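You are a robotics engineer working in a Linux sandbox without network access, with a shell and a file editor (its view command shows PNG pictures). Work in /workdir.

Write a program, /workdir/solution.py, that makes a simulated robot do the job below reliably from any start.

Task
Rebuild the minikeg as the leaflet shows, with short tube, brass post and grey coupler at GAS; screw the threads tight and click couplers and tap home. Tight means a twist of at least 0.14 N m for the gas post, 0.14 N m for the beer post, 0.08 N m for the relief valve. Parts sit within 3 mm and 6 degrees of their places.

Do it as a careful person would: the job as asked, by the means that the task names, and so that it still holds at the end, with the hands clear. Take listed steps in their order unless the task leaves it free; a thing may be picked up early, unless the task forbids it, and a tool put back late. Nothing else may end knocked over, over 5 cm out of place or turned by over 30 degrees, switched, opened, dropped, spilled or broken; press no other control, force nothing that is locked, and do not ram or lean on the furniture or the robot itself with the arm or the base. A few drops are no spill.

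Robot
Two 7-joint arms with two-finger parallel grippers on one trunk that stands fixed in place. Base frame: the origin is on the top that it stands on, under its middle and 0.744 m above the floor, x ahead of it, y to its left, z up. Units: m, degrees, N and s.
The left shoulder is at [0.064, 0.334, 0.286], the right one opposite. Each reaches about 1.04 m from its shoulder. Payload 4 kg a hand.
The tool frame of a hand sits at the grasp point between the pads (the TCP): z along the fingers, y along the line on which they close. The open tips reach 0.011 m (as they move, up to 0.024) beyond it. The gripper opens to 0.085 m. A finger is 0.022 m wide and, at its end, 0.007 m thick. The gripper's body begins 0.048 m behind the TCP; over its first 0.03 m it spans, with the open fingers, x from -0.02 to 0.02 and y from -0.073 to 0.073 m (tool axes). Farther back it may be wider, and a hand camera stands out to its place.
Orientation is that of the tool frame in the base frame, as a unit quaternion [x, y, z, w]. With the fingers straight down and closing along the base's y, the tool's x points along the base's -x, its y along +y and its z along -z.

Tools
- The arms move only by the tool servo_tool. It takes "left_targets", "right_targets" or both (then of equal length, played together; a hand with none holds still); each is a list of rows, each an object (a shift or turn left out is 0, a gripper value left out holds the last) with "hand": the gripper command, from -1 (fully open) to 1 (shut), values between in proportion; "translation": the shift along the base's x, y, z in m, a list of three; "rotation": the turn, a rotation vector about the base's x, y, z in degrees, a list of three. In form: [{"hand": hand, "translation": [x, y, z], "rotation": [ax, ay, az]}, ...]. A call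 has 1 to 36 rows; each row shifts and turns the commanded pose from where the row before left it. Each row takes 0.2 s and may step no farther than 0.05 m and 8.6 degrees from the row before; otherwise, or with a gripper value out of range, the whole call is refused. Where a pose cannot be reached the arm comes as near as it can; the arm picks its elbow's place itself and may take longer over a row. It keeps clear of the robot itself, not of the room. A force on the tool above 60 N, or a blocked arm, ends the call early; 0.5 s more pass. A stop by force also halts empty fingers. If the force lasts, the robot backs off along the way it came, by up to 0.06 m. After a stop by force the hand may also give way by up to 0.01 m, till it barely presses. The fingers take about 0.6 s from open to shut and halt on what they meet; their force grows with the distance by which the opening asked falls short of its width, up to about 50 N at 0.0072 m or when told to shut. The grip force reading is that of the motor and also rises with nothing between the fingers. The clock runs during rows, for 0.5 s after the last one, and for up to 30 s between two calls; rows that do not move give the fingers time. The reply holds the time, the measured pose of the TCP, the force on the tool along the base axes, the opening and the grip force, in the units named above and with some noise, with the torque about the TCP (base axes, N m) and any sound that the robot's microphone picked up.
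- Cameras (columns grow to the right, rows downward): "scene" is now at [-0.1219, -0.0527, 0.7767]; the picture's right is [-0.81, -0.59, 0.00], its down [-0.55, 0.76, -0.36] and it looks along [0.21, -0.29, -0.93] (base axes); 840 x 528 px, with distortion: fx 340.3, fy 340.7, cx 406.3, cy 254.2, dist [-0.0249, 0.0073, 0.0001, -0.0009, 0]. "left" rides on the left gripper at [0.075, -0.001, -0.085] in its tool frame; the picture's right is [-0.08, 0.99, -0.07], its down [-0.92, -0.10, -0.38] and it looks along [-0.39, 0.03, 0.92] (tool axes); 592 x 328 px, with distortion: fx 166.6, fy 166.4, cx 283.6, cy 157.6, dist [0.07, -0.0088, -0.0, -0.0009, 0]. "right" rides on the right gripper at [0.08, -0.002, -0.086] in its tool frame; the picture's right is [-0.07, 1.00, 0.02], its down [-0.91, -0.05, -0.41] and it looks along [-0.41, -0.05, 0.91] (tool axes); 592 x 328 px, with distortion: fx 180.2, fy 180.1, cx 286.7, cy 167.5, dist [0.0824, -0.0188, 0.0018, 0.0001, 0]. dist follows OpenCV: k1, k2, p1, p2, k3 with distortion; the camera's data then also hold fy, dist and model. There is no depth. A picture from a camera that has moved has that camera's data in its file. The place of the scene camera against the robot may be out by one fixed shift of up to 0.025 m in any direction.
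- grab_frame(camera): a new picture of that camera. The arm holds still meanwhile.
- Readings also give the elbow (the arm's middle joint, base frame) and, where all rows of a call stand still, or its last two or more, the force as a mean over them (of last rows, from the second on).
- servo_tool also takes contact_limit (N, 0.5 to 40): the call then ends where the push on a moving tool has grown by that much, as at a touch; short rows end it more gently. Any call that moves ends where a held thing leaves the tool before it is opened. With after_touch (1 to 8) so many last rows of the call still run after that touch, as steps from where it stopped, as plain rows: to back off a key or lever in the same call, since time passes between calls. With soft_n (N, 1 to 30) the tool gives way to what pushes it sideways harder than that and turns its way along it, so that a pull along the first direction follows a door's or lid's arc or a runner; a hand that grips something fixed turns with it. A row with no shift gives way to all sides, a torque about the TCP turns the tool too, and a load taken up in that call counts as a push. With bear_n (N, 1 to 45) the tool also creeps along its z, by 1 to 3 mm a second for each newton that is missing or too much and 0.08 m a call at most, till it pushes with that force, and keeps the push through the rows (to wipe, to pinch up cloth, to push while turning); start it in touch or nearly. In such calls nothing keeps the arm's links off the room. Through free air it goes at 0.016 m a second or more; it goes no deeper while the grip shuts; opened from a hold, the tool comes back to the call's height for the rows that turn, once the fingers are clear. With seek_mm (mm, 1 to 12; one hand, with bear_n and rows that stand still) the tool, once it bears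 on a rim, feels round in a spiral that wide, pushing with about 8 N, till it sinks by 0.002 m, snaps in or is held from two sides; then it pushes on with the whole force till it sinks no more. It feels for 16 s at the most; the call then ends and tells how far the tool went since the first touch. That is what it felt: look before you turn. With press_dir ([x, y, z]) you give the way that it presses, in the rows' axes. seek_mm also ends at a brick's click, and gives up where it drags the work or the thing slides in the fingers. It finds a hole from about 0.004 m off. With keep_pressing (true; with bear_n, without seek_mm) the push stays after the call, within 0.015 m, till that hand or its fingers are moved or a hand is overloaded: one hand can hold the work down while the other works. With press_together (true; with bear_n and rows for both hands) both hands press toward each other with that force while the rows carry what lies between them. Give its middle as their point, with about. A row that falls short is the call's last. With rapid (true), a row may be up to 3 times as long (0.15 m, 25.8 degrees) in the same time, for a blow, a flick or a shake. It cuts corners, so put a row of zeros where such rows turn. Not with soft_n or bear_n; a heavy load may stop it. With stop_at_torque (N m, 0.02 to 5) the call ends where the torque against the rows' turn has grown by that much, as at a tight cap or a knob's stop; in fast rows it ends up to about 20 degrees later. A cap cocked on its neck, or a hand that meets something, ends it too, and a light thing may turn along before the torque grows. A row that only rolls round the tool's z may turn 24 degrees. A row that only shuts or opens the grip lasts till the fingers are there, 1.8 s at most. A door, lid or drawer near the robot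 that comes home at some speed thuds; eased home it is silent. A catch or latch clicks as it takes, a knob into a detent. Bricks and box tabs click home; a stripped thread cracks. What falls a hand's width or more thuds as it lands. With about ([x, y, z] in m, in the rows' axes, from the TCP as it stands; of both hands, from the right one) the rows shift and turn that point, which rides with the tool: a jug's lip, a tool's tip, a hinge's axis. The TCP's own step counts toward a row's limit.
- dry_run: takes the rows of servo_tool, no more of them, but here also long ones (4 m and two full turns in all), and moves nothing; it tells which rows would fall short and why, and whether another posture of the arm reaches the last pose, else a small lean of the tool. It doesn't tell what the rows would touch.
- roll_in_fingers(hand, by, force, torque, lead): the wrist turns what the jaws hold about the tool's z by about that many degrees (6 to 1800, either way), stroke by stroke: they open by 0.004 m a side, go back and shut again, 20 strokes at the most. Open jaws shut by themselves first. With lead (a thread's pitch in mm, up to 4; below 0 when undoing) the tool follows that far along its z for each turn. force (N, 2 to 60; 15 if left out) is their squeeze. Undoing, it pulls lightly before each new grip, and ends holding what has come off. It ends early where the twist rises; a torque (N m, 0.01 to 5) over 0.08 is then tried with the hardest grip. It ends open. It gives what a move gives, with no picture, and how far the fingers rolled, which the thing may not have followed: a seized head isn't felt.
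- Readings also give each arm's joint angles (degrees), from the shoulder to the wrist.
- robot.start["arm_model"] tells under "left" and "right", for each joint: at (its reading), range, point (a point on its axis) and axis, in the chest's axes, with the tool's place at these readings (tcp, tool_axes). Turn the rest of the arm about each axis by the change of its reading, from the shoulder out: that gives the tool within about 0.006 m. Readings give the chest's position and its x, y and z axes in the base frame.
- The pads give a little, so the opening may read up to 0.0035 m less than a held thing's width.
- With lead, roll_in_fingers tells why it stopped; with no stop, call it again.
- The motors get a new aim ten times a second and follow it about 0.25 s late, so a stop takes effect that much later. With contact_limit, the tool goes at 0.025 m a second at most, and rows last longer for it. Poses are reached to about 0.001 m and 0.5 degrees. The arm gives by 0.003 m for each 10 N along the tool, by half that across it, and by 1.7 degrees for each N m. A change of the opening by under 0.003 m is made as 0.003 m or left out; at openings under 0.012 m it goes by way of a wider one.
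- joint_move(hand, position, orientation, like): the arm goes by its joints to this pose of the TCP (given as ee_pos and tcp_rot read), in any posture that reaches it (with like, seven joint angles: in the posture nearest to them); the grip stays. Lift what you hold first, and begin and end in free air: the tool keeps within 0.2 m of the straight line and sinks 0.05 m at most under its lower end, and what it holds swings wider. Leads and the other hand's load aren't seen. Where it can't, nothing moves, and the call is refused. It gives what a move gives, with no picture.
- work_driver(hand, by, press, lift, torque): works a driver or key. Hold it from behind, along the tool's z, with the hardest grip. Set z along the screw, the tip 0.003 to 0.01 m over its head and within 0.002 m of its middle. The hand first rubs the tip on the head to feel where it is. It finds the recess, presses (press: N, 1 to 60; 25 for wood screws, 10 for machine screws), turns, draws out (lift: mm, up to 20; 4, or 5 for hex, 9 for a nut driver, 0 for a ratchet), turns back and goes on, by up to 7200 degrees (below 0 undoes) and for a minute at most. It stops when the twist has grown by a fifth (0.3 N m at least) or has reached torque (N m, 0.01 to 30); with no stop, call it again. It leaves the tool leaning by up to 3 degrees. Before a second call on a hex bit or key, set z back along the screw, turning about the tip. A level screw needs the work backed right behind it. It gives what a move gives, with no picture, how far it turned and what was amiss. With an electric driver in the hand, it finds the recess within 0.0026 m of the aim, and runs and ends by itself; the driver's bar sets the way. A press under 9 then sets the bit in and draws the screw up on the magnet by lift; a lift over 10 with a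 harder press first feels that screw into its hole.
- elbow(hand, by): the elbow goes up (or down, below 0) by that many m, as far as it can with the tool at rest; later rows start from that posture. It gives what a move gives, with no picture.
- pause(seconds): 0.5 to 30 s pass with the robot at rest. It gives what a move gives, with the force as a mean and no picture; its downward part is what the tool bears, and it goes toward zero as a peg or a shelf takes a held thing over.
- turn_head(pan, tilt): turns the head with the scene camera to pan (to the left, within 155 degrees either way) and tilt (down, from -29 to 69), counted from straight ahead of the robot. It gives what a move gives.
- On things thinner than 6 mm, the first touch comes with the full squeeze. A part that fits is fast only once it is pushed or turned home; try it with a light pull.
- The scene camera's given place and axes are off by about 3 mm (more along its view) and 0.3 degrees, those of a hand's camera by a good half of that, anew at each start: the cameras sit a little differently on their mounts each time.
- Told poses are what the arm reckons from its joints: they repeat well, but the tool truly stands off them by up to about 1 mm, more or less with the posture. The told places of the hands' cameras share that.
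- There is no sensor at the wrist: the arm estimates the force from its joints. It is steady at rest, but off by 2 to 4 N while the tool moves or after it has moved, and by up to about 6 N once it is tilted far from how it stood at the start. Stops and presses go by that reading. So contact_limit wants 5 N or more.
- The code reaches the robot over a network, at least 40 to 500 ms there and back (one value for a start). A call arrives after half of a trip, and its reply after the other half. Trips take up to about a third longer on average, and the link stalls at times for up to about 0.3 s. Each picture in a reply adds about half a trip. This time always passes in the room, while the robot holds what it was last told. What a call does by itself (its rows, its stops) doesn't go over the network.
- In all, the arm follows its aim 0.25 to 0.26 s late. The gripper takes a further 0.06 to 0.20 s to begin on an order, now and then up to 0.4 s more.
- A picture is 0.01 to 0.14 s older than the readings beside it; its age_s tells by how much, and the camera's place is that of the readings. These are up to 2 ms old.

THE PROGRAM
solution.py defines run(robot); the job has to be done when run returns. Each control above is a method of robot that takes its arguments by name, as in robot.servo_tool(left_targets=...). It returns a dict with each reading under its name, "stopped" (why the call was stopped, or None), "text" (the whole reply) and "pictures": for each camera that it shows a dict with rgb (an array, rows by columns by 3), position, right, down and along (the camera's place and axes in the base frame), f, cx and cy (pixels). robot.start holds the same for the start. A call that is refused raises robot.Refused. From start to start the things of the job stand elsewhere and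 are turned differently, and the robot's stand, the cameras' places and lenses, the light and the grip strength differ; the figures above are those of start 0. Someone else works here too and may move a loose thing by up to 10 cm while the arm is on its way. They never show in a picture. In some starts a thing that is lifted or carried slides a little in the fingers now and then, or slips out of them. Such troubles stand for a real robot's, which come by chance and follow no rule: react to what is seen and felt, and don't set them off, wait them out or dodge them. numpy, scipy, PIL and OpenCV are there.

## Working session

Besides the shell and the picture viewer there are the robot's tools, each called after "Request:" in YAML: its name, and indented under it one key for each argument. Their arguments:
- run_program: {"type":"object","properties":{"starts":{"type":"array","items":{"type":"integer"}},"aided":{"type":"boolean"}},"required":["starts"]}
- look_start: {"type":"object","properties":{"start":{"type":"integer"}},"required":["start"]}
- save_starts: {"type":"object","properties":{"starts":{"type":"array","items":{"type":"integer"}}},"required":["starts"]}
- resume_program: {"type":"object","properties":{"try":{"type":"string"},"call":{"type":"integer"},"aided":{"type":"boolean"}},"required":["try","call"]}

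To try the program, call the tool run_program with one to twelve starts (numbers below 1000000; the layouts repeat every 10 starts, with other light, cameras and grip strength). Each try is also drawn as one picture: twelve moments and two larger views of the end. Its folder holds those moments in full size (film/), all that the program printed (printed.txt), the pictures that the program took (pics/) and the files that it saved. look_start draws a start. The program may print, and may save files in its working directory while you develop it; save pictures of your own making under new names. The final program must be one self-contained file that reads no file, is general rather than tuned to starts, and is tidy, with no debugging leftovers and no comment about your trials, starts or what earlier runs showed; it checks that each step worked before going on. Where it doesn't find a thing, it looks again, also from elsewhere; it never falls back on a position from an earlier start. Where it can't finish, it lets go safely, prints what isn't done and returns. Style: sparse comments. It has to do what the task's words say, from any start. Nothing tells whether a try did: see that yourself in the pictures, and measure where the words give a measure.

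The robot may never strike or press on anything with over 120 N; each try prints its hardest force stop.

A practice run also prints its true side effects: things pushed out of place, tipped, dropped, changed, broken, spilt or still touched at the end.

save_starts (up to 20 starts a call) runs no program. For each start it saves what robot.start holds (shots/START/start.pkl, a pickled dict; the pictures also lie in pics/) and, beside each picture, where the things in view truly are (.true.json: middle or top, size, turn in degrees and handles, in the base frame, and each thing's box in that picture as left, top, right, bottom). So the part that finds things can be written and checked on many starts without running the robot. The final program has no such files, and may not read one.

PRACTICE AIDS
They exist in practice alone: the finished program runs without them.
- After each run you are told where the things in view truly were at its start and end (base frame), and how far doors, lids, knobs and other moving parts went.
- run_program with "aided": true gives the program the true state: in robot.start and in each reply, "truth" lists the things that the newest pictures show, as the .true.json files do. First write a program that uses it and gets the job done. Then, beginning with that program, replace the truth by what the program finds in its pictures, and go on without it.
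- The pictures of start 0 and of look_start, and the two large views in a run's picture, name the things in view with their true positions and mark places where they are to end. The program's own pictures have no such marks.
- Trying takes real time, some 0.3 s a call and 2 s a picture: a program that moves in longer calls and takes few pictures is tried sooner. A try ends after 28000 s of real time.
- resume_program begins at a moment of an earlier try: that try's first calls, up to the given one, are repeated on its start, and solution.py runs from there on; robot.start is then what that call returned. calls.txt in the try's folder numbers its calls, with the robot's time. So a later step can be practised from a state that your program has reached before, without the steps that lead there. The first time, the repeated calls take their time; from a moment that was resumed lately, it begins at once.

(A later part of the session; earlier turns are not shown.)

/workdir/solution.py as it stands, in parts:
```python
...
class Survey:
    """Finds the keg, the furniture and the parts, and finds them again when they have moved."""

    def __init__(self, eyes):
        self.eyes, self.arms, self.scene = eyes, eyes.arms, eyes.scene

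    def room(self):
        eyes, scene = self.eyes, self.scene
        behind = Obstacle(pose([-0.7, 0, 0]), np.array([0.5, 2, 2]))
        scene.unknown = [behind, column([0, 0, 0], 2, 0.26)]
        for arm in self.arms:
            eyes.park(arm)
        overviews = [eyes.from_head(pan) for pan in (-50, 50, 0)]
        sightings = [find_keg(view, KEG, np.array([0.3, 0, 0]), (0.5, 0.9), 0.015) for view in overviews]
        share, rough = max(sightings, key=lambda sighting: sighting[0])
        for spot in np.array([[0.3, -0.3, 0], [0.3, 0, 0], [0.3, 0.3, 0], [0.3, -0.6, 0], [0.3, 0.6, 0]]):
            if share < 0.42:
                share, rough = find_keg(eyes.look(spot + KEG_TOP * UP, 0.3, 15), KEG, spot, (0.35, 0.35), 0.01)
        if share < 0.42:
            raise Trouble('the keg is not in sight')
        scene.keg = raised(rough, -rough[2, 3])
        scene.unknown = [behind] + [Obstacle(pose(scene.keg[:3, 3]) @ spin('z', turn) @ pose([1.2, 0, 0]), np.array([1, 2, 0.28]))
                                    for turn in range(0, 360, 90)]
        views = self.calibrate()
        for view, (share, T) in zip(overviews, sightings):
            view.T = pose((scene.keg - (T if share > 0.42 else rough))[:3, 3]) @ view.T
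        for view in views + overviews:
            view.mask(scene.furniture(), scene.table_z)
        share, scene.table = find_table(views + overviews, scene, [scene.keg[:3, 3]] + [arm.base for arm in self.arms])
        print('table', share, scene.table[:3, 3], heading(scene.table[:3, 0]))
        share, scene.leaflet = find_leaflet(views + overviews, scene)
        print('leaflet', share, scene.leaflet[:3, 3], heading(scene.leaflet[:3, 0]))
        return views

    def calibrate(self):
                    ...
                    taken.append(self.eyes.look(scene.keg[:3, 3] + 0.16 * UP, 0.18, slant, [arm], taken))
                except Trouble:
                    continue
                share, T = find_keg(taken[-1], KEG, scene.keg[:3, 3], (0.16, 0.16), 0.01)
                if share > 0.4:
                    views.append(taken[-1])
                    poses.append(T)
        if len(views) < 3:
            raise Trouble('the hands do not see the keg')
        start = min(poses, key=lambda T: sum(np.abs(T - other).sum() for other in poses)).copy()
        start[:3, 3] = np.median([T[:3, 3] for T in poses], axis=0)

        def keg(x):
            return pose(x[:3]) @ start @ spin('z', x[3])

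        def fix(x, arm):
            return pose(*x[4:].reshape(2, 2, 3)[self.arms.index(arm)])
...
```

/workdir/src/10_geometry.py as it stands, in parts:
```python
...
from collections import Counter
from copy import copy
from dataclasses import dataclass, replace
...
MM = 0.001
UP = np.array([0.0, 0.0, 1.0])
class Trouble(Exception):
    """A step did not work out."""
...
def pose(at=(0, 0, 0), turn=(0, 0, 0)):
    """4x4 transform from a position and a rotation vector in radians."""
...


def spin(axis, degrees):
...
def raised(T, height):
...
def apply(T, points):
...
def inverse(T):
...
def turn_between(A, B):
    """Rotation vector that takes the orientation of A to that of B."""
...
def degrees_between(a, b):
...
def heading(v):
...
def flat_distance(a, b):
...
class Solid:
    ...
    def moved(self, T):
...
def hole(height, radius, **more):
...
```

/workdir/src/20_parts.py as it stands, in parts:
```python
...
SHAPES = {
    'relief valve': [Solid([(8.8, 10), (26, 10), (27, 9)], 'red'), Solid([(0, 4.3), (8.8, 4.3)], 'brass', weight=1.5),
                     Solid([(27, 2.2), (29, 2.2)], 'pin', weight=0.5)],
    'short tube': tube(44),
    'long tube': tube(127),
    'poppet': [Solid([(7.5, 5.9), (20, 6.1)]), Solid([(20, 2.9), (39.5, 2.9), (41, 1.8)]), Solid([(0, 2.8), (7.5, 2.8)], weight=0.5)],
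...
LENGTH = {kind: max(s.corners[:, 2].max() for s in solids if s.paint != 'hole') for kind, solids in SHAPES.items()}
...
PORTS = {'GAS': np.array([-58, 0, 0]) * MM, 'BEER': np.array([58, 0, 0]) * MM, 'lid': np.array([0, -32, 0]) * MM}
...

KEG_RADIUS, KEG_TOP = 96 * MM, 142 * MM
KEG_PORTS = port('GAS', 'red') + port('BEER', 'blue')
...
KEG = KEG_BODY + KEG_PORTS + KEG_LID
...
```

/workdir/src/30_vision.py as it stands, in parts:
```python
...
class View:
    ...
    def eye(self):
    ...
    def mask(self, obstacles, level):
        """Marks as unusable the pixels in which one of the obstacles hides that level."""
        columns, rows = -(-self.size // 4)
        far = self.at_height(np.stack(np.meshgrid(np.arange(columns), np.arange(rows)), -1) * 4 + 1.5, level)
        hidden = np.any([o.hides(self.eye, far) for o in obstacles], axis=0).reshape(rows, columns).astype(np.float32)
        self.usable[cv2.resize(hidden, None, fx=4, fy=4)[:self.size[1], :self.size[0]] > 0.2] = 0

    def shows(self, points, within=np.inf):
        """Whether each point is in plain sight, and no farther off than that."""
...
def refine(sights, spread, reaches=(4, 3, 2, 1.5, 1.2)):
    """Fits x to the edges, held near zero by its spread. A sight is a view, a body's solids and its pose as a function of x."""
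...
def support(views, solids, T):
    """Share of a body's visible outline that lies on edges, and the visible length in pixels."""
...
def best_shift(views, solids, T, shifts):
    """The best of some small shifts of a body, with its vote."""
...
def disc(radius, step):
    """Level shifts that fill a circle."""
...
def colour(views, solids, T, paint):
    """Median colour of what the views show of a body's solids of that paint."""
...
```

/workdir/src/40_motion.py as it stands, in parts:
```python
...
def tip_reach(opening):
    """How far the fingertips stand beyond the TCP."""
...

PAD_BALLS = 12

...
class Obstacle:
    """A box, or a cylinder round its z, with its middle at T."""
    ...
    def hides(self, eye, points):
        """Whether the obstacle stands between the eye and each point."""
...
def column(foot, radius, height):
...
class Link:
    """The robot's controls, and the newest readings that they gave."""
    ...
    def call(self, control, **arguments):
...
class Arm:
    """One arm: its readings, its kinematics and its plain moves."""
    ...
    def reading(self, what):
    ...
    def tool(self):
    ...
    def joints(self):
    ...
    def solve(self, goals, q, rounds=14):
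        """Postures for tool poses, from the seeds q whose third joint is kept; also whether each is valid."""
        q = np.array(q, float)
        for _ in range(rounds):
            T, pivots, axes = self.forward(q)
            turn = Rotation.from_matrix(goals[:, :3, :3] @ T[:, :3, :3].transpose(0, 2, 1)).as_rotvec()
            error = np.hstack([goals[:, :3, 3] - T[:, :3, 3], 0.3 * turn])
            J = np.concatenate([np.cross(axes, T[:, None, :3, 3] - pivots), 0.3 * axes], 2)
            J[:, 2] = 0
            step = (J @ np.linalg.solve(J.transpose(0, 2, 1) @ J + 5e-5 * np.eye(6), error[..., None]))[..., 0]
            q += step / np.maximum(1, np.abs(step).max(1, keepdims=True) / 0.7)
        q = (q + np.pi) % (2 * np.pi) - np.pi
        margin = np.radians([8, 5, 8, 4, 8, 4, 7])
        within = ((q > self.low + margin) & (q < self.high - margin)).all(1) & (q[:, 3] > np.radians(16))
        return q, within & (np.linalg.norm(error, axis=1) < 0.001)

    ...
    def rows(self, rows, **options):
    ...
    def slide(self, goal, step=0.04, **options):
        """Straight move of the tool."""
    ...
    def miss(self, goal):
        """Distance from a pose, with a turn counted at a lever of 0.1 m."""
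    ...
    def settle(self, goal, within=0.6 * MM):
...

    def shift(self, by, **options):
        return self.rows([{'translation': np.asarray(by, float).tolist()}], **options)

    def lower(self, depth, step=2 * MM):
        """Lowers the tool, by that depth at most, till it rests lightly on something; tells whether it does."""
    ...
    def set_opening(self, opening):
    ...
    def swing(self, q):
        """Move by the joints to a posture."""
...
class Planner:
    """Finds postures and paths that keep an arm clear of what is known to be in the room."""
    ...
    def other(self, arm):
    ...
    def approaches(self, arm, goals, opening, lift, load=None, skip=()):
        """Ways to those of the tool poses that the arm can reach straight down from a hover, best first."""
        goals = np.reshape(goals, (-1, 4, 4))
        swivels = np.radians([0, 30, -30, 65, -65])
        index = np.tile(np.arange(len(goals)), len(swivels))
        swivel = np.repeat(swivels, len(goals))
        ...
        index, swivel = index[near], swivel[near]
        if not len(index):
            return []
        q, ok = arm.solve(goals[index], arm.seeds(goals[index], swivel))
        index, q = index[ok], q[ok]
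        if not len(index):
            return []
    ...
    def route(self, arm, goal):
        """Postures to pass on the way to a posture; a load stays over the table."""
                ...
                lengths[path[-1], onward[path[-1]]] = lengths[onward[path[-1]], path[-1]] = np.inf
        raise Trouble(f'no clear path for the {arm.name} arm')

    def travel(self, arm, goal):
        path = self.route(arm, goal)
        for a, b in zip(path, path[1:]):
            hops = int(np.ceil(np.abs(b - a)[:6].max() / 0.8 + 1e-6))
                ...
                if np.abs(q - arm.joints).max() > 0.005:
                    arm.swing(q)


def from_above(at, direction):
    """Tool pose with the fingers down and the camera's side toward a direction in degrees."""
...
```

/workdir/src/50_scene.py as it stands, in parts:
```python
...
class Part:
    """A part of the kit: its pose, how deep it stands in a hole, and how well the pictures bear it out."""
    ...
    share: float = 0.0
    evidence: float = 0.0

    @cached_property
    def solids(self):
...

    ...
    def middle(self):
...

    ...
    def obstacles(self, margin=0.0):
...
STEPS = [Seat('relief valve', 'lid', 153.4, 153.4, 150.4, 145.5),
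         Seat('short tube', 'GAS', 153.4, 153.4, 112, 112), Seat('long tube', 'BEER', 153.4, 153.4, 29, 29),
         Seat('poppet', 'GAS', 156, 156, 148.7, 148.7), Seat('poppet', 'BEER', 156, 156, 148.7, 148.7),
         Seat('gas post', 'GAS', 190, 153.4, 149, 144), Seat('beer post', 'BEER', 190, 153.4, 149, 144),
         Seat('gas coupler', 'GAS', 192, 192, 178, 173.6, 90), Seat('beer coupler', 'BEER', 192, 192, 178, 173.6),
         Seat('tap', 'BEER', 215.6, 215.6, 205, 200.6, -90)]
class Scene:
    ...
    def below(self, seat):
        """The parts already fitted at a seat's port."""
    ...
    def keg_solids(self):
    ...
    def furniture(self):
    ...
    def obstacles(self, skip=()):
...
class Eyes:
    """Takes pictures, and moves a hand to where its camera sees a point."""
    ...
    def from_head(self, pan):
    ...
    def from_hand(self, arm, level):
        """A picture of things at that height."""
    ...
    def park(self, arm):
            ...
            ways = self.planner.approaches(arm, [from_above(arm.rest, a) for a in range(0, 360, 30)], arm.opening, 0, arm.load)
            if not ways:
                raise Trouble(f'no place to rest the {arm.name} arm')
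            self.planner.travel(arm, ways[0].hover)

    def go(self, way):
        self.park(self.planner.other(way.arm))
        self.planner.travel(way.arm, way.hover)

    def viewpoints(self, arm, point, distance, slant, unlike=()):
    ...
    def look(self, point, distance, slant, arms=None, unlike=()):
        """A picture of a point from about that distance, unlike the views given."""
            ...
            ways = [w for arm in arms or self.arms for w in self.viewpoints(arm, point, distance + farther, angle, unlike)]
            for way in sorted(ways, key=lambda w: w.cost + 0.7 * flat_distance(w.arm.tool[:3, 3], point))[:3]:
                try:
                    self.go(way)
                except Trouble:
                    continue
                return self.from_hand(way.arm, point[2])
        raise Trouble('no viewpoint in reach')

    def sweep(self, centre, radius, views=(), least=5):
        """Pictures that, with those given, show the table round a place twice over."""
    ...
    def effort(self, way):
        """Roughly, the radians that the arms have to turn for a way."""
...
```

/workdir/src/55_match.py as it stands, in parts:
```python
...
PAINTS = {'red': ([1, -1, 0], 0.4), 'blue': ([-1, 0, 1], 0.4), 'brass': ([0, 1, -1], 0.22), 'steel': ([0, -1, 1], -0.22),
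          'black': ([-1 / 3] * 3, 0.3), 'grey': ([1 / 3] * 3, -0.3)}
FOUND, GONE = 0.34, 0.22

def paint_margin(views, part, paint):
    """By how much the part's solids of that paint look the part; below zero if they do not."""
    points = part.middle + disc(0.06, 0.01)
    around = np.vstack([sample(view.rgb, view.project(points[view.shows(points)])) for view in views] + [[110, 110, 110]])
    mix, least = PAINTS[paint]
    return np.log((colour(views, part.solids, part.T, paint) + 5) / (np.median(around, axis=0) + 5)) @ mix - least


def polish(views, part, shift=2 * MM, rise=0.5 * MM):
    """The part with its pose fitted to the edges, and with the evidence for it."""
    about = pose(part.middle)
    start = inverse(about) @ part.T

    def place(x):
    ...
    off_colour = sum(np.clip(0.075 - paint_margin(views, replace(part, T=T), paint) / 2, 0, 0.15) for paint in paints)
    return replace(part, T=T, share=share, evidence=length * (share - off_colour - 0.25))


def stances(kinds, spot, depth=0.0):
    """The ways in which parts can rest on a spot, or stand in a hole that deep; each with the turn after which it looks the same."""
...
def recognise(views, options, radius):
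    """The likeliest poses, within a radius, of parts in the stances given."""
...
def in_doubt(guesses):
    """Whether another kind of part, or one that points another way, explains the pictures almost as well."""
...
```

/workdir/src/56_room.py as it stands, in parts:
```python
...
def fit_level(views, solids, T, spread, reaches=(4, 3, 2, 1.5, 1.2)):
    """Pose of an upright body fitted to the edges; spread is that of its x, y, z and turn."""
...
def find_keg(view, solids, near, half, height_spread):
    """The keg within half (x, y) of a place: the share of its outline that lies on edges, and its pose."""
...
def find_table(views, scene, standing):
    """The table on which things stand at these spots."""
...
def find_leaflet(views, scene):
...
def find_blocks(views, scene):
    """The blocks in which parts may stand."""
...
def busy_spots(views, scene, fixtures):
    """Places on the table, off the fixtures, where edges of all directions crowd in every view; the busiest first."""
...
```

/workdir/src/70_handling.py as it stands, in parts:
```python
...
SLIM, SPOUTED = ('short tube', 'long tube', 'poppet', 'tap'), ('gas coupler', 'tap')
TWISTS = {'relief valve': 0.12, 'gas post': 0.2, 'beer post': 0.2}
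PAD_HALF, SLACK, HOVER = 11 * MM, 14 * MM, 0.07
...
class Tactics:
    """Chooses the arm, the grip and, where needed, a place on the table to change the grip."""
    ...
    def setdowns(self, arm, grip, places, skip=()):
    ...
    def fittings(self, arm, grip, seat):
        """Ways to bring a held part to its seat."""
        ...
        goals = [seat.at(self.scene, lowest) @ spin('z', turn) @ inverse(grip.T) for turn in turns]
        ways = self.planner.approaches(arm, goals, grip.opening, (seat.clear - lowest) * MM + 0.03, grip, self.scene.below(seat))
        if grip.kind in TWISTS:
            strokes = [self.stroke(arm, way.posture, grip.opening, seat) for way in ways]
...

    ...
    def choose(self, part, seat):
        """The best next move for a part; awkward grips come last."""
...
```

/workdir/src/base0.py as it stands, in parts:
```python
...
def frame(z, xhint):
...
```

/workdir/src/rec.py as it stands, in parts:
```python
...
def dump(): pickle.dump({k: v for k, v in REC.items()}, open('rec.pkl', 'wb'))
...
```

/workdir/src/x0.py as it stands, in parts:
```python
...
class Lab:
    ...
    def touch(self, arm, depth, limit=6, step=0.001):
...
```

View /workdir/start0/pics/000_scene.png

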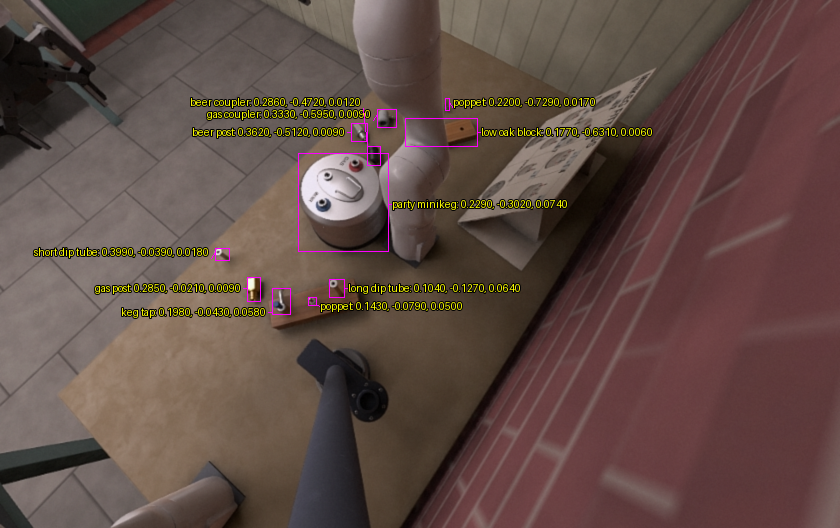

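```bash
cd /workdir && cat src/x0.py | sed -n 40,104p; cat src/x1.py; grep -h "roll_in" runs/01[12]*/printed.txt | cut -c1-520 | head
```

```text
        scene.unknown = []
        for t in REC['truth'].values():
            kind = {'short dip tube': 'short tube', 'long dip tube': 'long tube', 'keg tap': 'tap'}.get(t['name'], t['name'])
            if kind in SHAPES:
                c = t['centre']
                if t['tilt'] < 10:
                    T = pose([c[0], c[1], t['foot_top_z'][0] + x[2]])
                    if kind == 'tap': T = T @ spin('z', t['yaw'] - 90) @ pose([-0.02, 0, 0])
                else: T = pose([c[0], c[1], scene.table_z]) @ resting(kind, 90, 0)
                scene.loose.append(Part(kind, T))
        print([p.kind for p in scene.loose])
    def find(self, kind, part=None):
        part = part or [p for p in self.scene.loose if p.kind == kind][0]; views = []
        for slant in (15, 35): views.append(self.eyes.look(apply(part.T, [0, 0, max(LENGTH[kind] - 0.025, LENGTH[kind] / 2)]), 0.145, slant, None, views))
        if part.foot > self.scene.table_z + 0.002: g = polish(views, part)
        else: g = recognise(views, [kind], np.array([*part.middle[:2], self.scene.table_z]), 0.015)[0]
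        part.T = g.T; print('found', kind, np.round(g.middle * 1000, 1), np.round(g.T[:3, 2], 2), round(g.share, 2)); return part
    def fetch(self, kind, seat):
        """pick until held for the seat"""
        part = None
        for i in range(4):
            part = self.find(kind, part); t0 = _time.time(); move = self.tactics.choose(part, seat); print('  choose %.1fs' % (_time.time() - t0), move.places and len(move.places))
            arm = self.pick(part, move)
            if move.places is None: return arm
            part = self.stand(arm, move.places)
    def pick(self, part, move):
        way, g = move.way, move.grip; arm = way.arm
        print('pick', part.kind, arm.name, 'slant', round(g.slant), 'q', np.round(np.degrees(way.posture)))
        self.eyes.go(way); arm.set_opening(g.width + SLACK); v = self.eyes.from_hand(arm)
        p = polish([v], part, 1 * MM); print('  hover shift', np.round((p.middle - part.middle) * 1000, 1), round(p.share, 2))
        goal = way.goal
        arm.slide(raised(goal, 0.012)); arm.slide(goal, 0.003, contact_limit=10); print('   miss', np.round((arm.tool - goal)[:3, 3] * 1000, 1))
        self.eyes.from_hand(arm)
        r = arm.rows([{'hand': 1.0}]); say('shut', r, arm)
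        arm.load = g; self.scene.loose = [p for p in self.scene.loose if p is not part]
        say('lift', arm.slide(raised(goal, 0.07), 0.02), arm); self.inhand(arm); return arm
    def inhand(self, arm):
        v = self.eyes.from_hand(arm); load = arm.load; mid = pose([0, 0, tip_reach(arm.opening) - 0.006])
        place = lambda x: v.tool @ mid @ pose([x[0], 0, x[1]]) @ spin('y', x[2]) @ inverse(mid) @ load.T
        x = refine([(v, SHAPES[load.kind], place)], [0.001, 0.001, 2]); print('  in hand', np.round(x * [1000, 1000, 1], 1), support([v], SHAPES[load.kind], place(x)))
        REC.setdefault('inhand', []).append((len(REC['pics']) - 1, load.kind, load.T, arm.camera_fix))
    def stand(self, arm, places):
        kind = arm.load.kind; width = arm.load.width
        way = self.tactics.setdowns(arm, arm.load, places)[0]; T = places[way.index]
        self.eyes.go(way); arm.settle(raised(way.goal, HOVER)); self.inhand(arm)
        print('stand', np.round(way.goal[:3, 3] * 1000, 1), 'q', np.round(np.degrees(way.posture)))
        arm.slide(raised(way.goal, 0.004)); arm.settle(raised(way.goal, 0.003)); say('above', {'stopped': None}, arm)
        for i in range(4): say('step', arm.rows([{'translation': [0, 0, -0.001]}, {}, {}]), arm)
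        say('open', arm.set_opening(width + SLACK), arm); self.eyes.from_hand(arm)
        arm.slide(raised(arm.tool, 0.07), 0.02); arm.load = None; part = Part(kind, T); self.scene.loose.append(part); return part
    def over(self, arm, seat, gap=0.004):
        way = self.tactics.fittings(arm, arm.load, seat)[0]; self.eyes.go(way)
        T = way.goal @ arm.load.T; goal = raised(way.goal, seat.mouth(self.scene)[2, 3] - T[2, 3])
        arm.settle(raised(goal, 0.03)); self.inhand(arm); print('over', seat.port, np.round(goal[:3, 3] * 1000, 1), 'q', np.round(np.degrees(way.posture)))
        arm.settle(raised(goal, gap), 0.3 * MM); self.eyes.from_hand(arm); print('   foot in keg', self.height(arm)); return goal
    def leave(self, arm, seat):
        arm.set_opening(arm.load.width + SLACK); self.eyes.from_hand(arm); arm.slide(raised(arm.tool, 0.07), 0.02); arm.load = None; r = self.eyes.from_hand(arm)
        self.scene.fitted.append(Part(seat.kind, raised(seat.mouth(self.scene), -seat.depth)))
    def height(self, arm): return np.round(apply(inverse(self.scene.keg) @ arm.tool @ arm.load.T, [0, 0, 0]) * 1000, 1)
    def touch(self, arm, depth, limit=6, step=0.001):
        n = int(np.ceil(depth / step)); r = arm.rows([{'translation': [0, 0, -depth / n]}] * n, contact_limit=limit)
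        say('touch', r, arm); print('   foot in keg', self.height(arm)); return r
def run(robot):
    try: main(robot)
    finally: dump()
def tru(name):
    print('   TRUTH', [(np.round(apply(inverse(LAB.scene.keg), t['centre']) * 1000, 0).tolist(), t['tilt'], t['yaw']) for t in LAB.link.readings.get('truth') or [] if t['name'] in (name, 'party minikeg')])
def screw(L, arm, name, torque, lead):
    for i in range(4):
        r = L.link.call('roll_in_fingers', hand=arm.name, by=1440, torque=torque, lead=lead); print('  clock', r['clock'], np.round(apply(inverse(L.scene.keg), arm.tool[:3, 3]) * 1000, 1)); tru(name)
        if r['stopped']: break
    r = L.link.call('roll_in_fingers', hand=arm.name, by=60, torque=torque, lead=lead); print('  again', r['clock']); tru(name)
def main(robot):
    global LAB
    LAB = L = Lab(robot, '/workdir/runs/011_start26/state_beer post_in.pkl'); arm = L.arms[1]; L.eyes.from_hand(arm); tru('gas post'); tru('beer post'); tru('relief valve')
    screw(L, arm, 'beer post', 0.2, 1.5); L.leave(arm, STEPS[6])
    for seat, foot, torque in ((STEPS[5], 145, 0.2), (STEPS[0], 147.5, 0.12)):
        part = [p for p in L.scene.fitted if p.kind == seat.kind][0]
        L.eyes.from_hand(arm); t = [t for t in L.link.readings['truth'] if t['name'] == seat.kind][0]
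        part.T = pose(apply(L.scene.keg, [*PORTS[seat.port][:2], foot * MM])) @ spin('z', t['yaw'])
        gs = [g for g in grips(part) if g.slant < 1]
        way = L.planner.approaches(arm, [part.T @ inverse(g.T) for g in gs], gs[0].width + SLACK, HOVER, skip=L.scene.below(seat))[0]
        L.eyes.go(way); arm.set_opening(gs[0].width + SLACK); arm.settle(raised(way.goal, 0.04)); arm.slide(way.goal, 0.005, contact_limit=10); L.eyes.from_hand(arm)
        screw(L, arm, seat.kind, torque, 1.5); arm.slide(raised(arm.tool, 0.08))
    L.save('tight')
    seat = STEPS[7]
    arm = L.fetch(seat.kind, seat); L.over(arm, seat, 0.008); L.save(f'{seat.kind}_over')
    L.touch(arm, 0.03, step=0.002); tru(seat.kind); L.eyes.from_hand(arm)
   [359 roll_in_fingers] fingers rolled: 980.0 | strokes: 6
   [360 roll_in_fingers] fingers rolled: 90.0 | strokes: 2
   [426 roll_in_fingers] fingers rolled: 750.0 | strokes: 5
   [427 roll_in_fingers] fingers rolled: 90.0 | strokes: 2
   [427 roll_in_fingers] stops so far: 1, the hardest at 60 N | fingers rolled: 750.0 | strokes: 5
   [428 roll_in_fingers] stops so far: 1, the hardest at 60 N | fingers rolled: 681.0 | strokes: 6 | stopped: the twist at the wrist rose to the torque asked for
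   [429 roll_in_fingers] stops so far: 1, the hardest at 60 N | fingers rolled: 2.0 | strokes: 2 | stopped: the twist at the wrist rose to the torque asked for
   [443 roll_in_fingers] heard: thud | stops so far: 1, the hardest at 60 N | fingers rolled: 91.0 | strokes: 3 | stopped: the grip shut on nothing
   [444 roll_in_fingers] stops so far: 1, the hardest at 60 N | fingers rolled: 60.0 | strokes: 1
   [455 roll_in_fingers] stops so far: 1, the hardest at 60 N | fingers rolled: 392.0 | strokes: 4 | stopped: the twist at the wrist rose to the torque asked for
```

```bash
cd /workdir && python3 - <<'EOF'
def edit(f, *pairs):
    s = open('src/' + f).read()
    for a, b in zip(pairs[::2], pairs[1::2]):
        assert s.count(a) == 1, (f, a, s.count(a))
        s = s.replace(a, b)
    open('src/' + f, 'w').write(s)
open('ed.py', 'w').write('''def edit(f, *pairs):
    s = open('/workdir/src/' + f).read()
    for a, b in zip(pairs[::2], pairs[1::2]):
        assert s.count(a) == 1, (f, a, s.count(a))
        s = s.replace(a, b)
    open('/workdir/src/' + f, 'w').write(s)
def between(f, a, b, new):
    s = open('/workdir/src/' + f).read()
    i = s.index(a); j = s.index(b, i + 1) if b else len(s)
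    open('/workdir/src/' + f, 'w').write(s[:i] + new + s[j:])
''')
edit('40_motion.py', "np.radians([8, 5, 8, 4, 8, 4, 7])", "np.radians([8, 5, 8, 1.2, 8, 4, 7])", "np.radians(16))", "np.radians(13))")
edit('50_scene.py', '''    def go(self, way):
        self.park(self.planner.other(way.arm))
        self.planner.travel(way.arm, way.hover)
''', '''    def go(self, ways):
        """Takes the first of the ways to whose hover a path leads."""
        for way in ways[:4]:
            self.park(self.planner.other(way.arm))
            if self.planner.travel(way.arm, way.hover):
                return way
        raise Trouble('no clear path')
''', '''            if not ways:
                raise Trouble(f'no place to rest the {arm.name} arm')
            self.planner.travel(arm, ways[0].hover)
''', '''            if not any(self.planner.travel(arm, way.hover) for way in ways[:4]):
                raise Trouble(f'no way to rest the {arm.name} arm')
''', '''            for way in sorted(ways, key=lambda w: w.cost + 0.7 * flat_distance(w.arm.tool[:3, 3], point))[:3]:
                try:
                    self.go(way)
                except Trouble:
                    continue
                return self.from_hand(way.arm, point[2])
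''', '''            with suppress(Trouble):
                way = self.go(sorted(ways, key=lambda w: w.cost + 0.7 * flat_distance(w.arm.tool[:3, 3], point)))
                return self.from_hand(way.arm, point[2])
''', "                self.go(way)\n", "                self.go([way])\n",
"    evidence: float = 0.0\n", "    evidence: float = 0.0\n    yellow: float = 0.0\n")
edit('40_motion.py', "        raise Trouble(f'no clear path for the {arm.name} arm')\n", "        return []\n",
'''        path = self.route(arm, goal)
''', '''        """Moves the arm to a posture, if a path leads there."""
        path = self.route(arm, goal)
''', '''                    arm.swing(q)
''', '''                    arm.swing(q)
        return len(path) > 0
''', '''    def shift(self, by, **options):''', '''    def feel(self, goal):
        """Slow, straight move that ends at a touch; tells whether it got there."""
        self.slide(goal, 0.006, contact_limit=10)
        return self.miss(goal) < 2 * MM

    def shift(self, by, **options):''')
edit('10_geometry.py', "from copy import copy", "from contextlib import suppress\nfrom copy import copy")
edit('70_handling.py', '''        ways = self.planner.approaches(arm, goals, grip.opening, (seat.clear - lowest) * MM + 0.03, grip, self.scene.below(seat))
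''', '''        ways = []
        for headroom in (30, 12):
            ways = ways or self.planner.approaches(arm, goals, grip.opening, (seat.clear + headroom - lowest) * MM, grip, self.scene.below(seat))
''')
EOF
cat > src/60_survey.py <<'EOF'


# ---------------------------------------------------------------- looking round

@dataclass(eq=False)
class Site:
    """Where a part may be: within a radius of a spot on the table, or in a hole that deep."""
    spot: np.ndarray
    radius: float = 0.028
    depth: float = 0.0

    def obstacle(self, kinds):
        height = max(LENGTH[part.kind] - part.buried for part, _ in stances([*kinds, 'poppet'], self.spot, self.depth))
        return column(self.spot, 0.045, height)


class Survey:
    """Finds the keg, the furniture and the parts, and finds them again when they have moved."""

    def __init__(self, eyes):
        self.eyes, self.arms, self.planner, self.scene = eyes, eyes.arms, eyes.planner, eyes.scene

    def room(self):
        eyes, scene = self.eyes, self.scene
        behind = Obstacle(pose([-0.7, 0, 0]), np.array([0.5, 2, 2]))
        scene.unknown = [behind, column([0, 0, 0], 2, 0.26)]
        for arm in self.arms:
            eyes.park(arm)
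        overviews = [eyes.from_head(pan) for pan in (-50, 50, 0)]
        sightings = [find_keg(view, KEG, np.array([0.3, 0, 0]), (0.5, 0.9), 0.015) for view in overviews]
        share, rough = max(sightings, key=lambda sighting: sighting[0])
        for spot in np.array([[0.3, -0.3, 0], [0.3, 0, 0], [0.3, 0.3, 0], [0.3, -0.6, 0], [0.3, 0.6, 0]]):
            if share < 0.42:
                share, rough = find_keg(eyes.look(spot + KEG_TOP * UP, 0.3, 15), KEG, spot, (0.35, 0.35), 0.01)
        if share < 0.42:
            raise Trouble('the keg is not in sight')
        scene.keg = raised(rough, -rough[2, 3])
        scene.unknown = [behind] + [Obstacle(pose(scene.keg[:3, 3]) @ spin('z', turn) @ pose([1.2, 0, 0]), np.array([1, 2, 0.28]))
                                    for turn in range(0, 360, 90)]
        views = self.calibrate()
        for view, (share, T) in zip(overviews, sightings):
            view.T = pose((scene.keg - (T if share > 0.42 else rough))[:3, 3]) @ view.T
        for view in views + overviews:
            view.mask(scene.furniture(), scene.table_z)
        share, scene.table = find_table(views + overviews, scene, [scene.keg[:3, 3]] + [arm.base for arm in self.arms])
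        share, scene.leaflet = find_leaflet(views + overviews, scene)
        scene.unknown = [column([0, 0, scene.table_z], 2, 0.135)]
        views = eyes.sweep(scene.keg[:3, 3], 0.53, views, 12)
        scene.blocks = find_blocks(views, scene)
        self.take_stock(views)

    def calibrate(self):
        """Fits the keg's pose and the true places of the hands' cameras to views from all round and to a touch."""
        scene, views, poses = self.scene, [], []
        for arm in self.arms:
            taken = []
            for slant in (15, 15, 35, 35):
                try:
                    taken.append(self.eyes.look(scene.keg[:3, 3] + 0.16 * UP, 0.18, slant, [arm], taken))
                except Trouble:
                    continue
                share, T = find_keg(taken[-1], KEG, scene.keg[:3, 3], (0.16, 0.16), 0.01)
                if share > 0.4:
                    views.append(taken[-1])
                    poses.append(T)
        if len(views) < 3:
            raise Trouble('the hands do not see the keg')
        scene.keg = min(poses, key=lambda T: sum(np.abs(T - other).sum() for other in poses)).copy()
        scene.keg[:3, 3] = np.median([T[:3, 3] for T in poses], axis=0)

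        def keg(x):
            return pose(x[:3]) @ scene.keg @ spin('z', x[3])

        def fix(x, arm):
            return pose(*x[4:].reshape(2, 2, 3)[self.arms.index(arm)])

        def adjust(height_spread):
            sights = [(v, KEG_PORTS, lambda x, v=v: v.tool @ inverse(v.tool @ fix(x, v.arm)) @ keg(x)) for v in views]
            return refine(sights, [0.005, 0.005, height_spread, 1] + [0.003] * 12, (6, 5, 4, 3, 2, 1.5, 1.2, 1.2))
        scene.keg = keg(adjust(0.01))
        scene.keg[2, 3] = self.touch_boss() - BOSS_TOP * MM
        x = adjust(0.1 * MM)
        scene.keg, scene.table_z = keg(x), keg(x)[2, 3]
        for view in views:
            view.arm.camera_fix = fix(x, view.arm)
            view.T = view.tool @ view.arm.camera_fix @ inverse(view.tool) @ view.T
        return views

    def touch_boss(self):
        """Height of the keg's bosses, felt with shut fingers."""
        tops = [apply(self.scene.keg, PORTS[name] + BOSS_TOP * MM * UP) for name in ('GAS', 'BEER')]
        goals = [from_above(top + (tip_reach(0) + 7 * MM) * UP, a) for top in tops for a in range(0, 360, 30)]
        ways = [way for arm in self.arms for way in self.planner.approaches(arm, goals, arm.opening, 0.025)]
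        way = self.eyes.go(sorted(ways, key=lambda way: way.cost + self.eyes.effort(way)))
        arm = way.arm
        arm.set_opening(0)
        arm.settle(way.goal)
        touched = arm.lower(15 * MM)
        height = arm.tool[2, 3] - tip_reach(0)
        arm.slide(raised(way.goal, 0.03))
        arm.set_opening(WIDE)
        if not touched:
            raise Trouble('the keg is not where it was seen')
        return height

    def missing(self):
        """The kinds of parts that are not accounted for."""
        known = self.scene.loose + self.scene.fitted + [arm.load for arm in self.arms if arm.load]
        return list((Counter(seat.kind for seat in STEPS) - Counter(thing.kind for thing in known)).elements())

    def take_stock(self, views):
        """Examines the holes of the blocks and the busy spots in the views, till all parts are accounted for."""
        scene = self.scene
        for view in views:
            view.mask(scene.furniture(), scene.table_z)
        fixtures = scene.blocks + [arm.plate for arm in self.arms] + [o for part in scene.loose for o in part.obstacles(0.01)]
        spots = [Site(spot) for _, spot in busy_spots(views, scene, fixtures)[:14]]
        holes = [Site(apply(block.T, [x, 0, block.half[2]]), 0.005, 2 * block.half[2] - 4 * MM)
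                 for block in scene.blocks if block.half[1] > block.half[2] for x in (-0.062, 0, 0.062)]
        holes = [hole for hole in holes if any(view.shows(hole.spot[None] + 0.05 * UP, 0.5)[0] for view in views)
                 and all(flat_distance(hole.spot, part.middle) > 0.01 for part in scene.loose)]
        deep = [hole for hole in holes if hole.depth > 0.03]
        likely = max(len(self.missing()) - len(deep), 1)
        sites = deep + sorted(spots[:likely], key=lambda site: -site.spot[1]) + spots[likely:] + [h for h in holes if h not in deep]
        while sites and self.missing():
            scene.unknown = [site.obstacle(self.missing()) for site in sites]
            with suppress(Trouble):
                self.examine(sites.pop(0), self.missing())
        scene.unknown = []
        posts = sorted((part for part in scene.loose if 'post' in part.kind), key=lambda part: part.yellow)
        if len(posts) == 2:
            scene.loose = [part for part in scene.loose if part not in posts]
            scene.loose += [replace(posts[0], kind='beer post'), replace(posts[1], kind='gas post')]

    def examine(self, site, kinds):
        """Notes the part, of one of these kinds, that close-ups show at a site."""
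        options, views = stances(sorted(set(kinds)), site.spot, site.depth), []
        aim = site.spot + (0.03 if site.depth else 0.015) * UP
        if not options:
            return
        for slant in (15, 35, 35, 15):
            views.append(self.eyes.look(aim, 0.145, slant, unlike=views))
            views[-1].mask([o for part in self.scene.loose for o in part.obstacles(2 * MM)], self.scene.table_z)
            if len(views) > 1:
                guesses = recognise(views, options, site.radius)
                best = guesses[0]
                share = min(best.share, support(views[-1:], best.solids, best.T)[0] + 0.1)
                if share < GONE or share > FOUND and not in_doubt(guesses):
                    break
        if share > FOUND:
            self.scene.loose.append(best)

    def review(self, views):
        """Forgets the loose parts that the views show to be gone."""
        for part in list(self.scene.loose):
            near = [view for view in views if view.shows(part.middle[None], 0.25)[0]]
            if near:
                T = best_shift(near, part.solids, part.T, disc(3 * MM, MM))[1]
                share, length = support(near, part.solids, T)
                if share < GONE and length > 60:
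                    self.scene.loose.remove(part)

    def search(self, near):
        """Looks for the missing parts: round a place, and then all over the table."""
        scene = self.scene
        for centre, radius, least in ((near, 0.14, 5), (scene.table[:3, 3], 0.8, 10)):
            scene.unknown = [column([0, 0, scene.table_z], 2, 0.06)]
            views = self.eyes.sweep(centre, radius, least=least)
            self.review(views)
            self.take_stock(views)
            if not self.missing():
                break

    def confirm(self, arm, part):
        """Corrects a loose part's pose by a picture from the hand that is about to take it."""
        view = self.eyes.from_hand(arm, part.middle[2])
        self.review([view])
        if part not in self.scene.loose:
            raise Trouble(f'the {part.kind} is no longer where it was')
        part.T = polish([view], replace(part, T=best_shift([view], part.solids, part.T, disc(3 * MM, 0.6 * MM))[1]), MM, 0.1 * MM).T

    def sight_keg(self, view):
        """The keg's pose as a picture shows it."""
        solids = self.scene.keg_solids()
        T = fit_level([view], solids, self.scene.keg, [MM, MM, 0.01 * MM, 0.3], (3, 2, 1.5, 1.2))
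        return T

    def sight_load(self, arm, view):
        """The pose in the hand of what it holds, as a picture shows it."""
        load, pinch = arm.load, pose([0, 0, tip_reach(arm.opening) - 5 * MM])

        def held(x):
            return pinch @ pose([x[0], 0, x[1]]) @ spin('y', x[2]) @ inverse(pinch) @ load.T @ spin('z', x[3])
        x = refine([(view, SHAPES[load.kind], lambda x: view.tool @ held(x))], [0.7 * MM, 0.7 * MM, 2, 3])
        return held(x)
EOF
cat > src/80_assembly.py <<'EOF'


# ---------------------------------------------------------------- putting the keg together

PECKS = [np.zeros(3)] + [radius * MM * np.array([np.cos(a), np.sin(a), 0])
                         for radius, count in ((1.1, 6), (2.2, 12)) for a in np.arange(count) * 2 * np.pi / count]


class Assembly:
    def __init__(self, survey, tactics):
        self.survey, self.tactics = survey, tactics
        self.eyes, self.arms, self.scene = survey.eyes, survey.arms, survey.scene
        self.focus = self.scene.keg[:3, 3]

    def install(self, seat):
        for _ in range(8):
            try:
                if self.survey.missing():
                    self.survey.search(self.focus)
                parts = [part for part in self.scene.loose if part.kind == seat.kind]
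                if not parts:
                    raise Trouble(f'the {seat.kind} is not in sight')
                move = self.tactics.choose(parts[0], seat)
                self.pick(parts[0], move)
                if move.places:
                    self.set_down(move.way.arm, move.places)
                else:
                    return self.fit(move.way.arm, seat)
            except Trouble as trouble:
                print(trouble)
                self.recover()
        raise Trouble(f'the {seat.kind} could not be fitted')

    def recover(self):
        for arm in self.arms:
            if arm.tool[2, 3] < 0.3:
                arm.slide(raised(arm.tool, 0.05))
            if arm.load:
                raise Trouble('load')

    def pick(self, part, move):
        arm, grip = move.way.arm, move.grip
        self.focus = part.middle
        arm.set_opening(grip.opening)
        self.eyes.go([move.way])
        self.survey.confirm(arm, part)
        goal = part.T @ inverse(grip.T)
        arm.settle(raised(goal, HOVER), MM)
        if not arm.feel(raised(goal, 2 * MM)):
            raise Trouble(f'the hand met something on its way to the {part.kind}')
        arm.settle(goal)
        arm.set_opening(0)
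        self.scene.loose.remove(part)
        arm.load = grip
        self.check_grip(arm)
        arm.slide(raised(goal, HOVER), 0.02)
        self.check_grip(arm)
        self.survey.sight_load(arm, self.eyes.from_hand(arm, arm.tool[2, 3] - 0.15))

    def check_grip(self, arm):
        if not -5 * MM < arm.opening - arm.load.width < 3 * MM:
            kind, opening, arm.load = arm.load.kind, arm.load.opening, None
            arm.set_opening(opening)
            raise Trouble(f'the {kind} is not in the hand')

    def let_go(self, arm, lift=HOVER):
        arm.set_opening(arm.load.opening)
        arm.load = None
        arm.slide(raised(arm.tool, lift), 0.02)

    def set_down(self, arm, places):
        kind = arm.load.kind
        way = self.eyes.go(self.tactics.setdowns(arm, arm.load, places))
        self.check_grip(arm)
        self.survey.sight_load(arm, self.eyes.from_hand(arm, self.scene.table_z))
        goal = places[way.index] @ inverse(arm.load.T)
        arm.settle(raised(goal, HOVER), MM)
        if arm.feel(raised(goal, 3 * MM)):
            arm.lower(9 * MM)
        self.let_go(arm)
        self.focus = Part(kind, places[way.index]).middle
        self.survey.examine(Site(np.array([*self.focus[:2], self.scene.table_z]), 0.01), [kind])

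    def fit(self, arm, seat):
        scene = self.scene
        way = self.eyes.go(self.tactics.fittings(arm, arm.load, seat))
        self.check_grip(arm)
        target = inverse(scene.keg) @ way.goal @ arm.load.T
        lowest = target[2, 3] / MM
        view = self.eyes.from_hand(arm, scene.keg[2, 3] + 0.151)
        self.survey.sight_load(arm, view)
        view.mask(Part(seat.kind, arm.tool @ arm.load.T).obstacles(2 * MM), scene.table_z)
        keg = self.survey.sight_keg(view)

        def at(height):
            return keg @ raised(target, (height - lowest) * MM) @ inverse(arm.load.T)

        def foot():
            return (inverse(keg) @ arm.tool @ arm.load.T)[2, 3] / MM
        arm.settle(at(seat.clear + 5))
        if seat.clear > seat.rim and not arm.feel(at(seat.rim + 3)):
            raise Trouble(f'the {seat.kind} does not go over the poppet')
        entry = min(seat.rim - max(seat.rests, lowest), 5)
        for offset in PECKS:
            arm.settle(pose(offset) @ at(seat.rim + 2.5), 0.4 * MM)
            arm.lower((entry + 3) * MM)
            print('   peck', offset, foot())
            if foot() < seat.rim - 0.6 * entry:
                break
            arm.shift(2 * MM * UP)
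        else:
            raise Trouble(f'the {seat.kind} does not go in')
        if foot() > max(seat.rests, lowest) + 6:
            arm.feel(pose(offset) @ at(max(seat.rests + 3, lowest)))
        arm.lower((foot() - lowest) * MM)
        print('   rests', foot())
        if seat.kind in TWISTS:
            self.screw(arm, seat)
        elif seat.home < seat.rests:
            self.press(arm, seat)
        print('   home', foot())
        scene.fitted.append(Part(seat.kind, pose(seat.at(scene, seat.home)[:3, 3] - (arm.tool @ arm.load.T)[:3, 3]) @ arm.tool @ arm.load.T))
        self.let_go(arm, 0.055)
        self.eyes.from_hand(arm, scene.keg[2, 3] + 0.151)

    def screw(self, arm, seat):
        start = arm.tool
        stroke = max(self.tactics.stroke(arm, arm.joints, arm.load.opening, seat), 60)
        for rolled in range(0, 2400, stroke):
            reply = arm.link.call('roll_in_fingers', hand=arm.name, by=int(stroke), torque=TWISTS[seat.kind], lead=1.3)
            if reply['stopped']:
                break
            back = np.degrees(turn_between(arm.tool, start))
            count = int(np.ceil(np.linalg.norm(back) / 23))
            arm.rows([{'rotation': (arm.tool[:3, 2] * (arm.tool[:3, 2] @ back) / count).tolist()}] * count)
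        if 'twist' not in (reply['stopped'] or ''):
            raise Trouble(f'the {seat.kind} does not get tight')

    def press(self, arm, seat):
        reply = arm.rows([{}] * 10, bear_n=45)
        print('   pressed', arm.tool[2, 3], arm.reading('ft_force'))
EOF
cat > src/90_run.py <<'EOF'


def run(robot):
    link = Link(robot)
    arms = [Arm(link, 'left'), Arm(link, 'right')]
    planner = Planner(arms, Scene())
    eyes = Eyes(link, arms, planner)
    survey = Survey(eyes)
    left = list(STEPS)
    try:
        survey.room()
        assembly = Assembly(survey, Tactics(planner))
        while left:
            assembly.install(left[0])
            left.pop(0)
    except Trouble as trouble:
        print(f'Stopped: {trouble}. Not fitted:', ', '.join(f'{seat.kind} ({seat.port})' for seat in left))
    for arm in arms:
        eyes.park(arm)
EOF
cat > src/log.py <<'EOF'


import pickle, time as _time, traceback as _tb
np.set_printoptions(precision=1, suppress=True, linewidth=200)
REC = dict(pics=[], tag=[], n=0)
NAMES = {'short dip tube': 'short tube', 'long dip tube': 'long tube', 'keg tap': 'tap'}
_G = {}
_call = Link.call
def _logged(self, control, **a):
    REC['n'] += 1; _G['link'] = self
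    reply = _call(self, control, **a)
    if control == 'grab_frame':
        e = _G['eyes']; sc = e.scene
        REC['pics'].append(dict(camera=a['camera'], n=REC['n'], tag='/'.join(REC['tag']), truth=reply.get('truth'), read={k: v for k, v in self.readings.items() if k.endswith(('ee_pos', 'tcp_rot', 'width', 'angles', 'clock'))},
            load={m.name: m.load and dict(vars(m.load)) for m in e.arms}, fix={m.name: m.camera_fix for m in e.arms}, scene=(sc.table_z, sc.table, sc.leaflet, None if sc.keg is None else sc.keg.copy()),
            blocks=[(b.T, b.half) for b in sc.blocks], loose=[(p.kind, p.T, p.buried) for p in sc.loose], fitted=[(p.kind, p.T, p.buried) for p in sc.fitted]))
        for m in e.arms:
            if m.load and m.name == a['camera'] and reply.get('truth'): print('      load truth', m.load.kind, 'pic', len(REC['pics']), 'open %.1f' % (m.opening * 1000), _against(m.load.kind, m.tool @ m.load.T, m.tool))
    extra = [l for l in reply.get('text', '').split('\n') if l and not l.startswith(('clock', 'left_', 'right_', 'chest ', 'head pan', 'left joints allow', 'right joints allow', 'stops so far', 'strokes'))]
    if control == 'roll_in_fingers':
        m = _G['eyes'].arms[a['hand'] == 'right']; _G['rolled'] = _G.get('rolled', 0) + reply.get('fingers rolled', 0)
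        extra = [] if len(extra) == 1 and _G['rolled'] > 130 else extra + [f"sum {_G['rolled']} q7 {np.degrees(m.joints[6]):.0f} open {m.opening * 1000:.1f} at {m.tool[:3, 3] * 1000} F {m.reading('ft_force')}"]
    if extra and control != 'grab_frame': print('      [%d %s]' % (REC['n'], control), ' | '.join(extra)[:400])
    return reply
Link.call = _logged
def _against(kind, T, frame=np.eye(4)):
    ts = [t for t in _G['link'].readings.get('truth') or [] if NAMES.get(t['name'], t['name']) == kind]
    if not ts: return ''
    c = apply(T, [{'gas coupler': 0.0095, 'tap': 0.02}.get(kind, 0), 0, LENGTH[kind] / 2]); t = min(ts, key=lambda t: np.linalg.norm(t['centre'] - c))
    yaw = ' yaw %.0f' % ((t['yaw'] - 90 - heading(T[:3, 0]) + 180) % 360 - 180) if kind in SPOUTED and T[2, 2] > .9 else ''
    return f"true-mine {frame[:3, :3].T @ (t['centre'] - c) * 1000} tilt {t['tilt']}/{degrees_between(T[:3, 2], UP):.0f}{yaw}"
def _wrap(cls, name, before=None, after=None):
    f = getattr(cls, name, None)
    if f is None: return
    def g(self, *a, **k):
        REC['tag'].append(name)
        if before: print('  ' * (len(REC['tag']) - 1) + f"{name} t={_G['link'].readings['clock']:.0f} n={REC['n']} pic={len(REC['pics'])}", before(self, *a))
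        try: r = f(self, *a, **k)
        finally: REC['tag'].pop()
        if after: print('  ' * (len(REC['tag']) + 1) + name + ' ->', after(self, r, *a))
        return r
    setattr(cls, name, g)
_init = Eyes.__init__
def _eyes(self, link, *a): _G['eyes'] = self; _G['link'] = link; REC['start'] = dict(link.robot.start); _init(self, link, *a)
Eyes.__init__ = _eyes
def _part(p): return f"{p.kind} {p.middle * 1000} tilt {degrees_between(p.T[:3, 2], UP):.0f} share {p.share:.2f} {_against(p.kind, p.T)}"
def _ex0(s, site, kinds): _G['known'] = list(s.scene.loose); return f'{site.spot * 1000} {site.depth:.3f}'
def _delta(A, B): return f"{(B - A)[:3, 3] * 1000} {np.degrees(turn_between(A, B))}"
def _keg(s, T):
    t = [t for t in _G['link'].readings.get('truth') or [] if t['name'] == 'party minikeg']
    return f"{T[:3, 3] * 1000} {heading(T[:3, 0]):.1f} " + (f"true {t[0]['centre'][:2]} {t[0]['foot_top_z'][0]} {t[0]['yaw']}" if t else '')
def _c0(s, arm, part): _G['T'] = part.middle; return ''
def _s0(s, *a): _G['rolled'] = 0; return ''
def _l0(s, arm, *a): _G['L'] = arm.load.T; return ''
_wrap(Survey, 'calibrate', lambda s: '', lambda s, r: _keg(s, s.scene.keg) + ''.join(' ' + _delta(np.eye(4), m.camera_fix) for m in s.arms))
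_wrap(Survey, 'touch_boss', None, lambda s, r: f'{r * 1000 - 153.4:.1f} seen {s.scene.keg[2, 3] * 1000:.1f}')
_wrap(Survey, 'take_stock', lambda s, v: s.missing(), lambda s, r, v: s.missing())
_wrap(Survey, 'search', lambda s, *a: s.missing())
_wrap(Survey, 'examine', _ex0, lambda s, r, *a: [_part(p) for p in s.scene.loose if p not in _G['known']])
_wrap(Survey, 'confirm', _c0, lambda s, r, arm, p: f"moved {(p.middle - _G['T']) * 1000} {_against(p.kind, p.T)}")
_wrap(Survey, 'sight_keg', None, lambda s, r, v: _delta(s.scene.keg, r) + ' %.2f %.0f' % support([v], s.scene.keg_solids(), r))
_wrap(Survey, 'sight_load', None, lambda s, r, arm, v: _delta(arm.load.T, r) + ' %.2f %.0f' % support([v], SHAPES[arm.load.kind], v.tool @ r))
_wrap(Eyes, 'sweep')
_wrap(Assembly, 'install', lambda s, seat: f'{seat.kind} {seat.port}')
_wrap(Assembly, 'pick', lambda s, p, m: f'{p.kind} {m.way.arm.name} slant {m.grip.slant:.0f} open {m.grip.opening * 1000:.0f} q {np.degrees(m.way.posture).round()}')
_wrap(Assembly, 'set_down', lambda s, *a: '')
_wrap(Assembly, 'fit', lambda s, *a: '', lambda s, r, arm, seat: _against(seat.kind, seat.at(s.scene, seat.home)))
_wrap(Assembly, 'screw', _s0)
_wrap(Assembly, 'recover', lambda s, *a: '')
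_run = run
def run(robot):
    t0 = _time.process_time()
    try: _run(robot)
    except Exception: _tb.print_exc(file=__import__('sys').stdout); raise
    finally:
        pickle.dump(REC, open('rec.pkl', 'wb')); print('END t=%.0f calls %d pics %d cpu %.0f' % (_G['link'].readings['clock'], REC['n'], len(REC['pics']), _time.process_time() - t0))
EOF
python3 - <<'EOF'
from ed import *
edit('20_parts.py', "KEG_RADIUS, KEG_TOP = 96 * MM, 142 * MM", "KEG_RADIUS, KEG_TOP, BOSS_TOP = 96 * MM, 142 * MM, 153.4")
edit('40_motion.py', "PAD_BALLS = 12", "PAD_BALLS, WIDE = 12, 0.085")
edit('55_match.py', '''    return replace(part, T=T, share=share, evidence=length * (share - off_colour - 0.25))''', '''    yellow = tint(views, replace(part, T=T), part.solids[0].paint) @ PAINTS['brass'][0]
    return replace(part, T=T, share=share, evidence=length * (share - off_colour - 0.25), yellow=yellow)''',
'''def paint_margin(views, part, paint):
    """By how much the part's solids of that paint look the part; below zero if they do not."""
''', '''def tint(views, part, paint):
    """Logarithm of the colour of the part's solids of that paint, against that of the surroundings."""
''', '''    mix, least = PAINTS[paint]
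    return np.log((colour(views, part.solids, part.T, paint) + 5) / (np.median(around, axis=0) + 5)) @ mix - least
''', '''    return np.log((colour(views, part.solids, part.T, paint) + 5) / (np.median(around, axis=0) + 5))


def paint_margin(views, part, paint):
    """By how much the part's solids of that paint look the part; below zero if they do not."""
    mix, least = PAINTS[paint]
    return tint(views, part, paint) @ mix - least
''')
edit('30_vision.py', "        hidden = np.any([o.hides(self.eye, far) for o in obstacles], axis=0)", "        hidden = np.any([o.hides(self.eye, far) for o in obstacles] + [np.zeros(len(far))], axis=0)")
EOF
./mk.sh src/log.py; (python3 t21.py 33 > o1.txt 2>&1 & python3 t21.py 37 > o2.txt 2>&1; wait); cat o1.txt o2.txt | tail
```

```text
1924 solution.py
  File "/workdir/t21.py", line 17, in <module>
    ST.clear(); r, eyes = staged(run); print(run[-2:], ' | '.join(plan(r, eyes)), round(r.t), np.max(ST, 0), np.mean(ST, 0))
                                                                  ~~~~^^^^^^^^^
  File "/workdir/t20.py", line 11, in plan
    eyes.go(m.way); sc.loose.remove(part); arm.load = m.grip
    ~~~~~~~^^^^^^^
  File "/workdir/src/50_scene.py", line 149, in go
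    for way in ways[:4]:
               ~~~~^^^^
TypeError: 'Approach' object is not subscriptable
```

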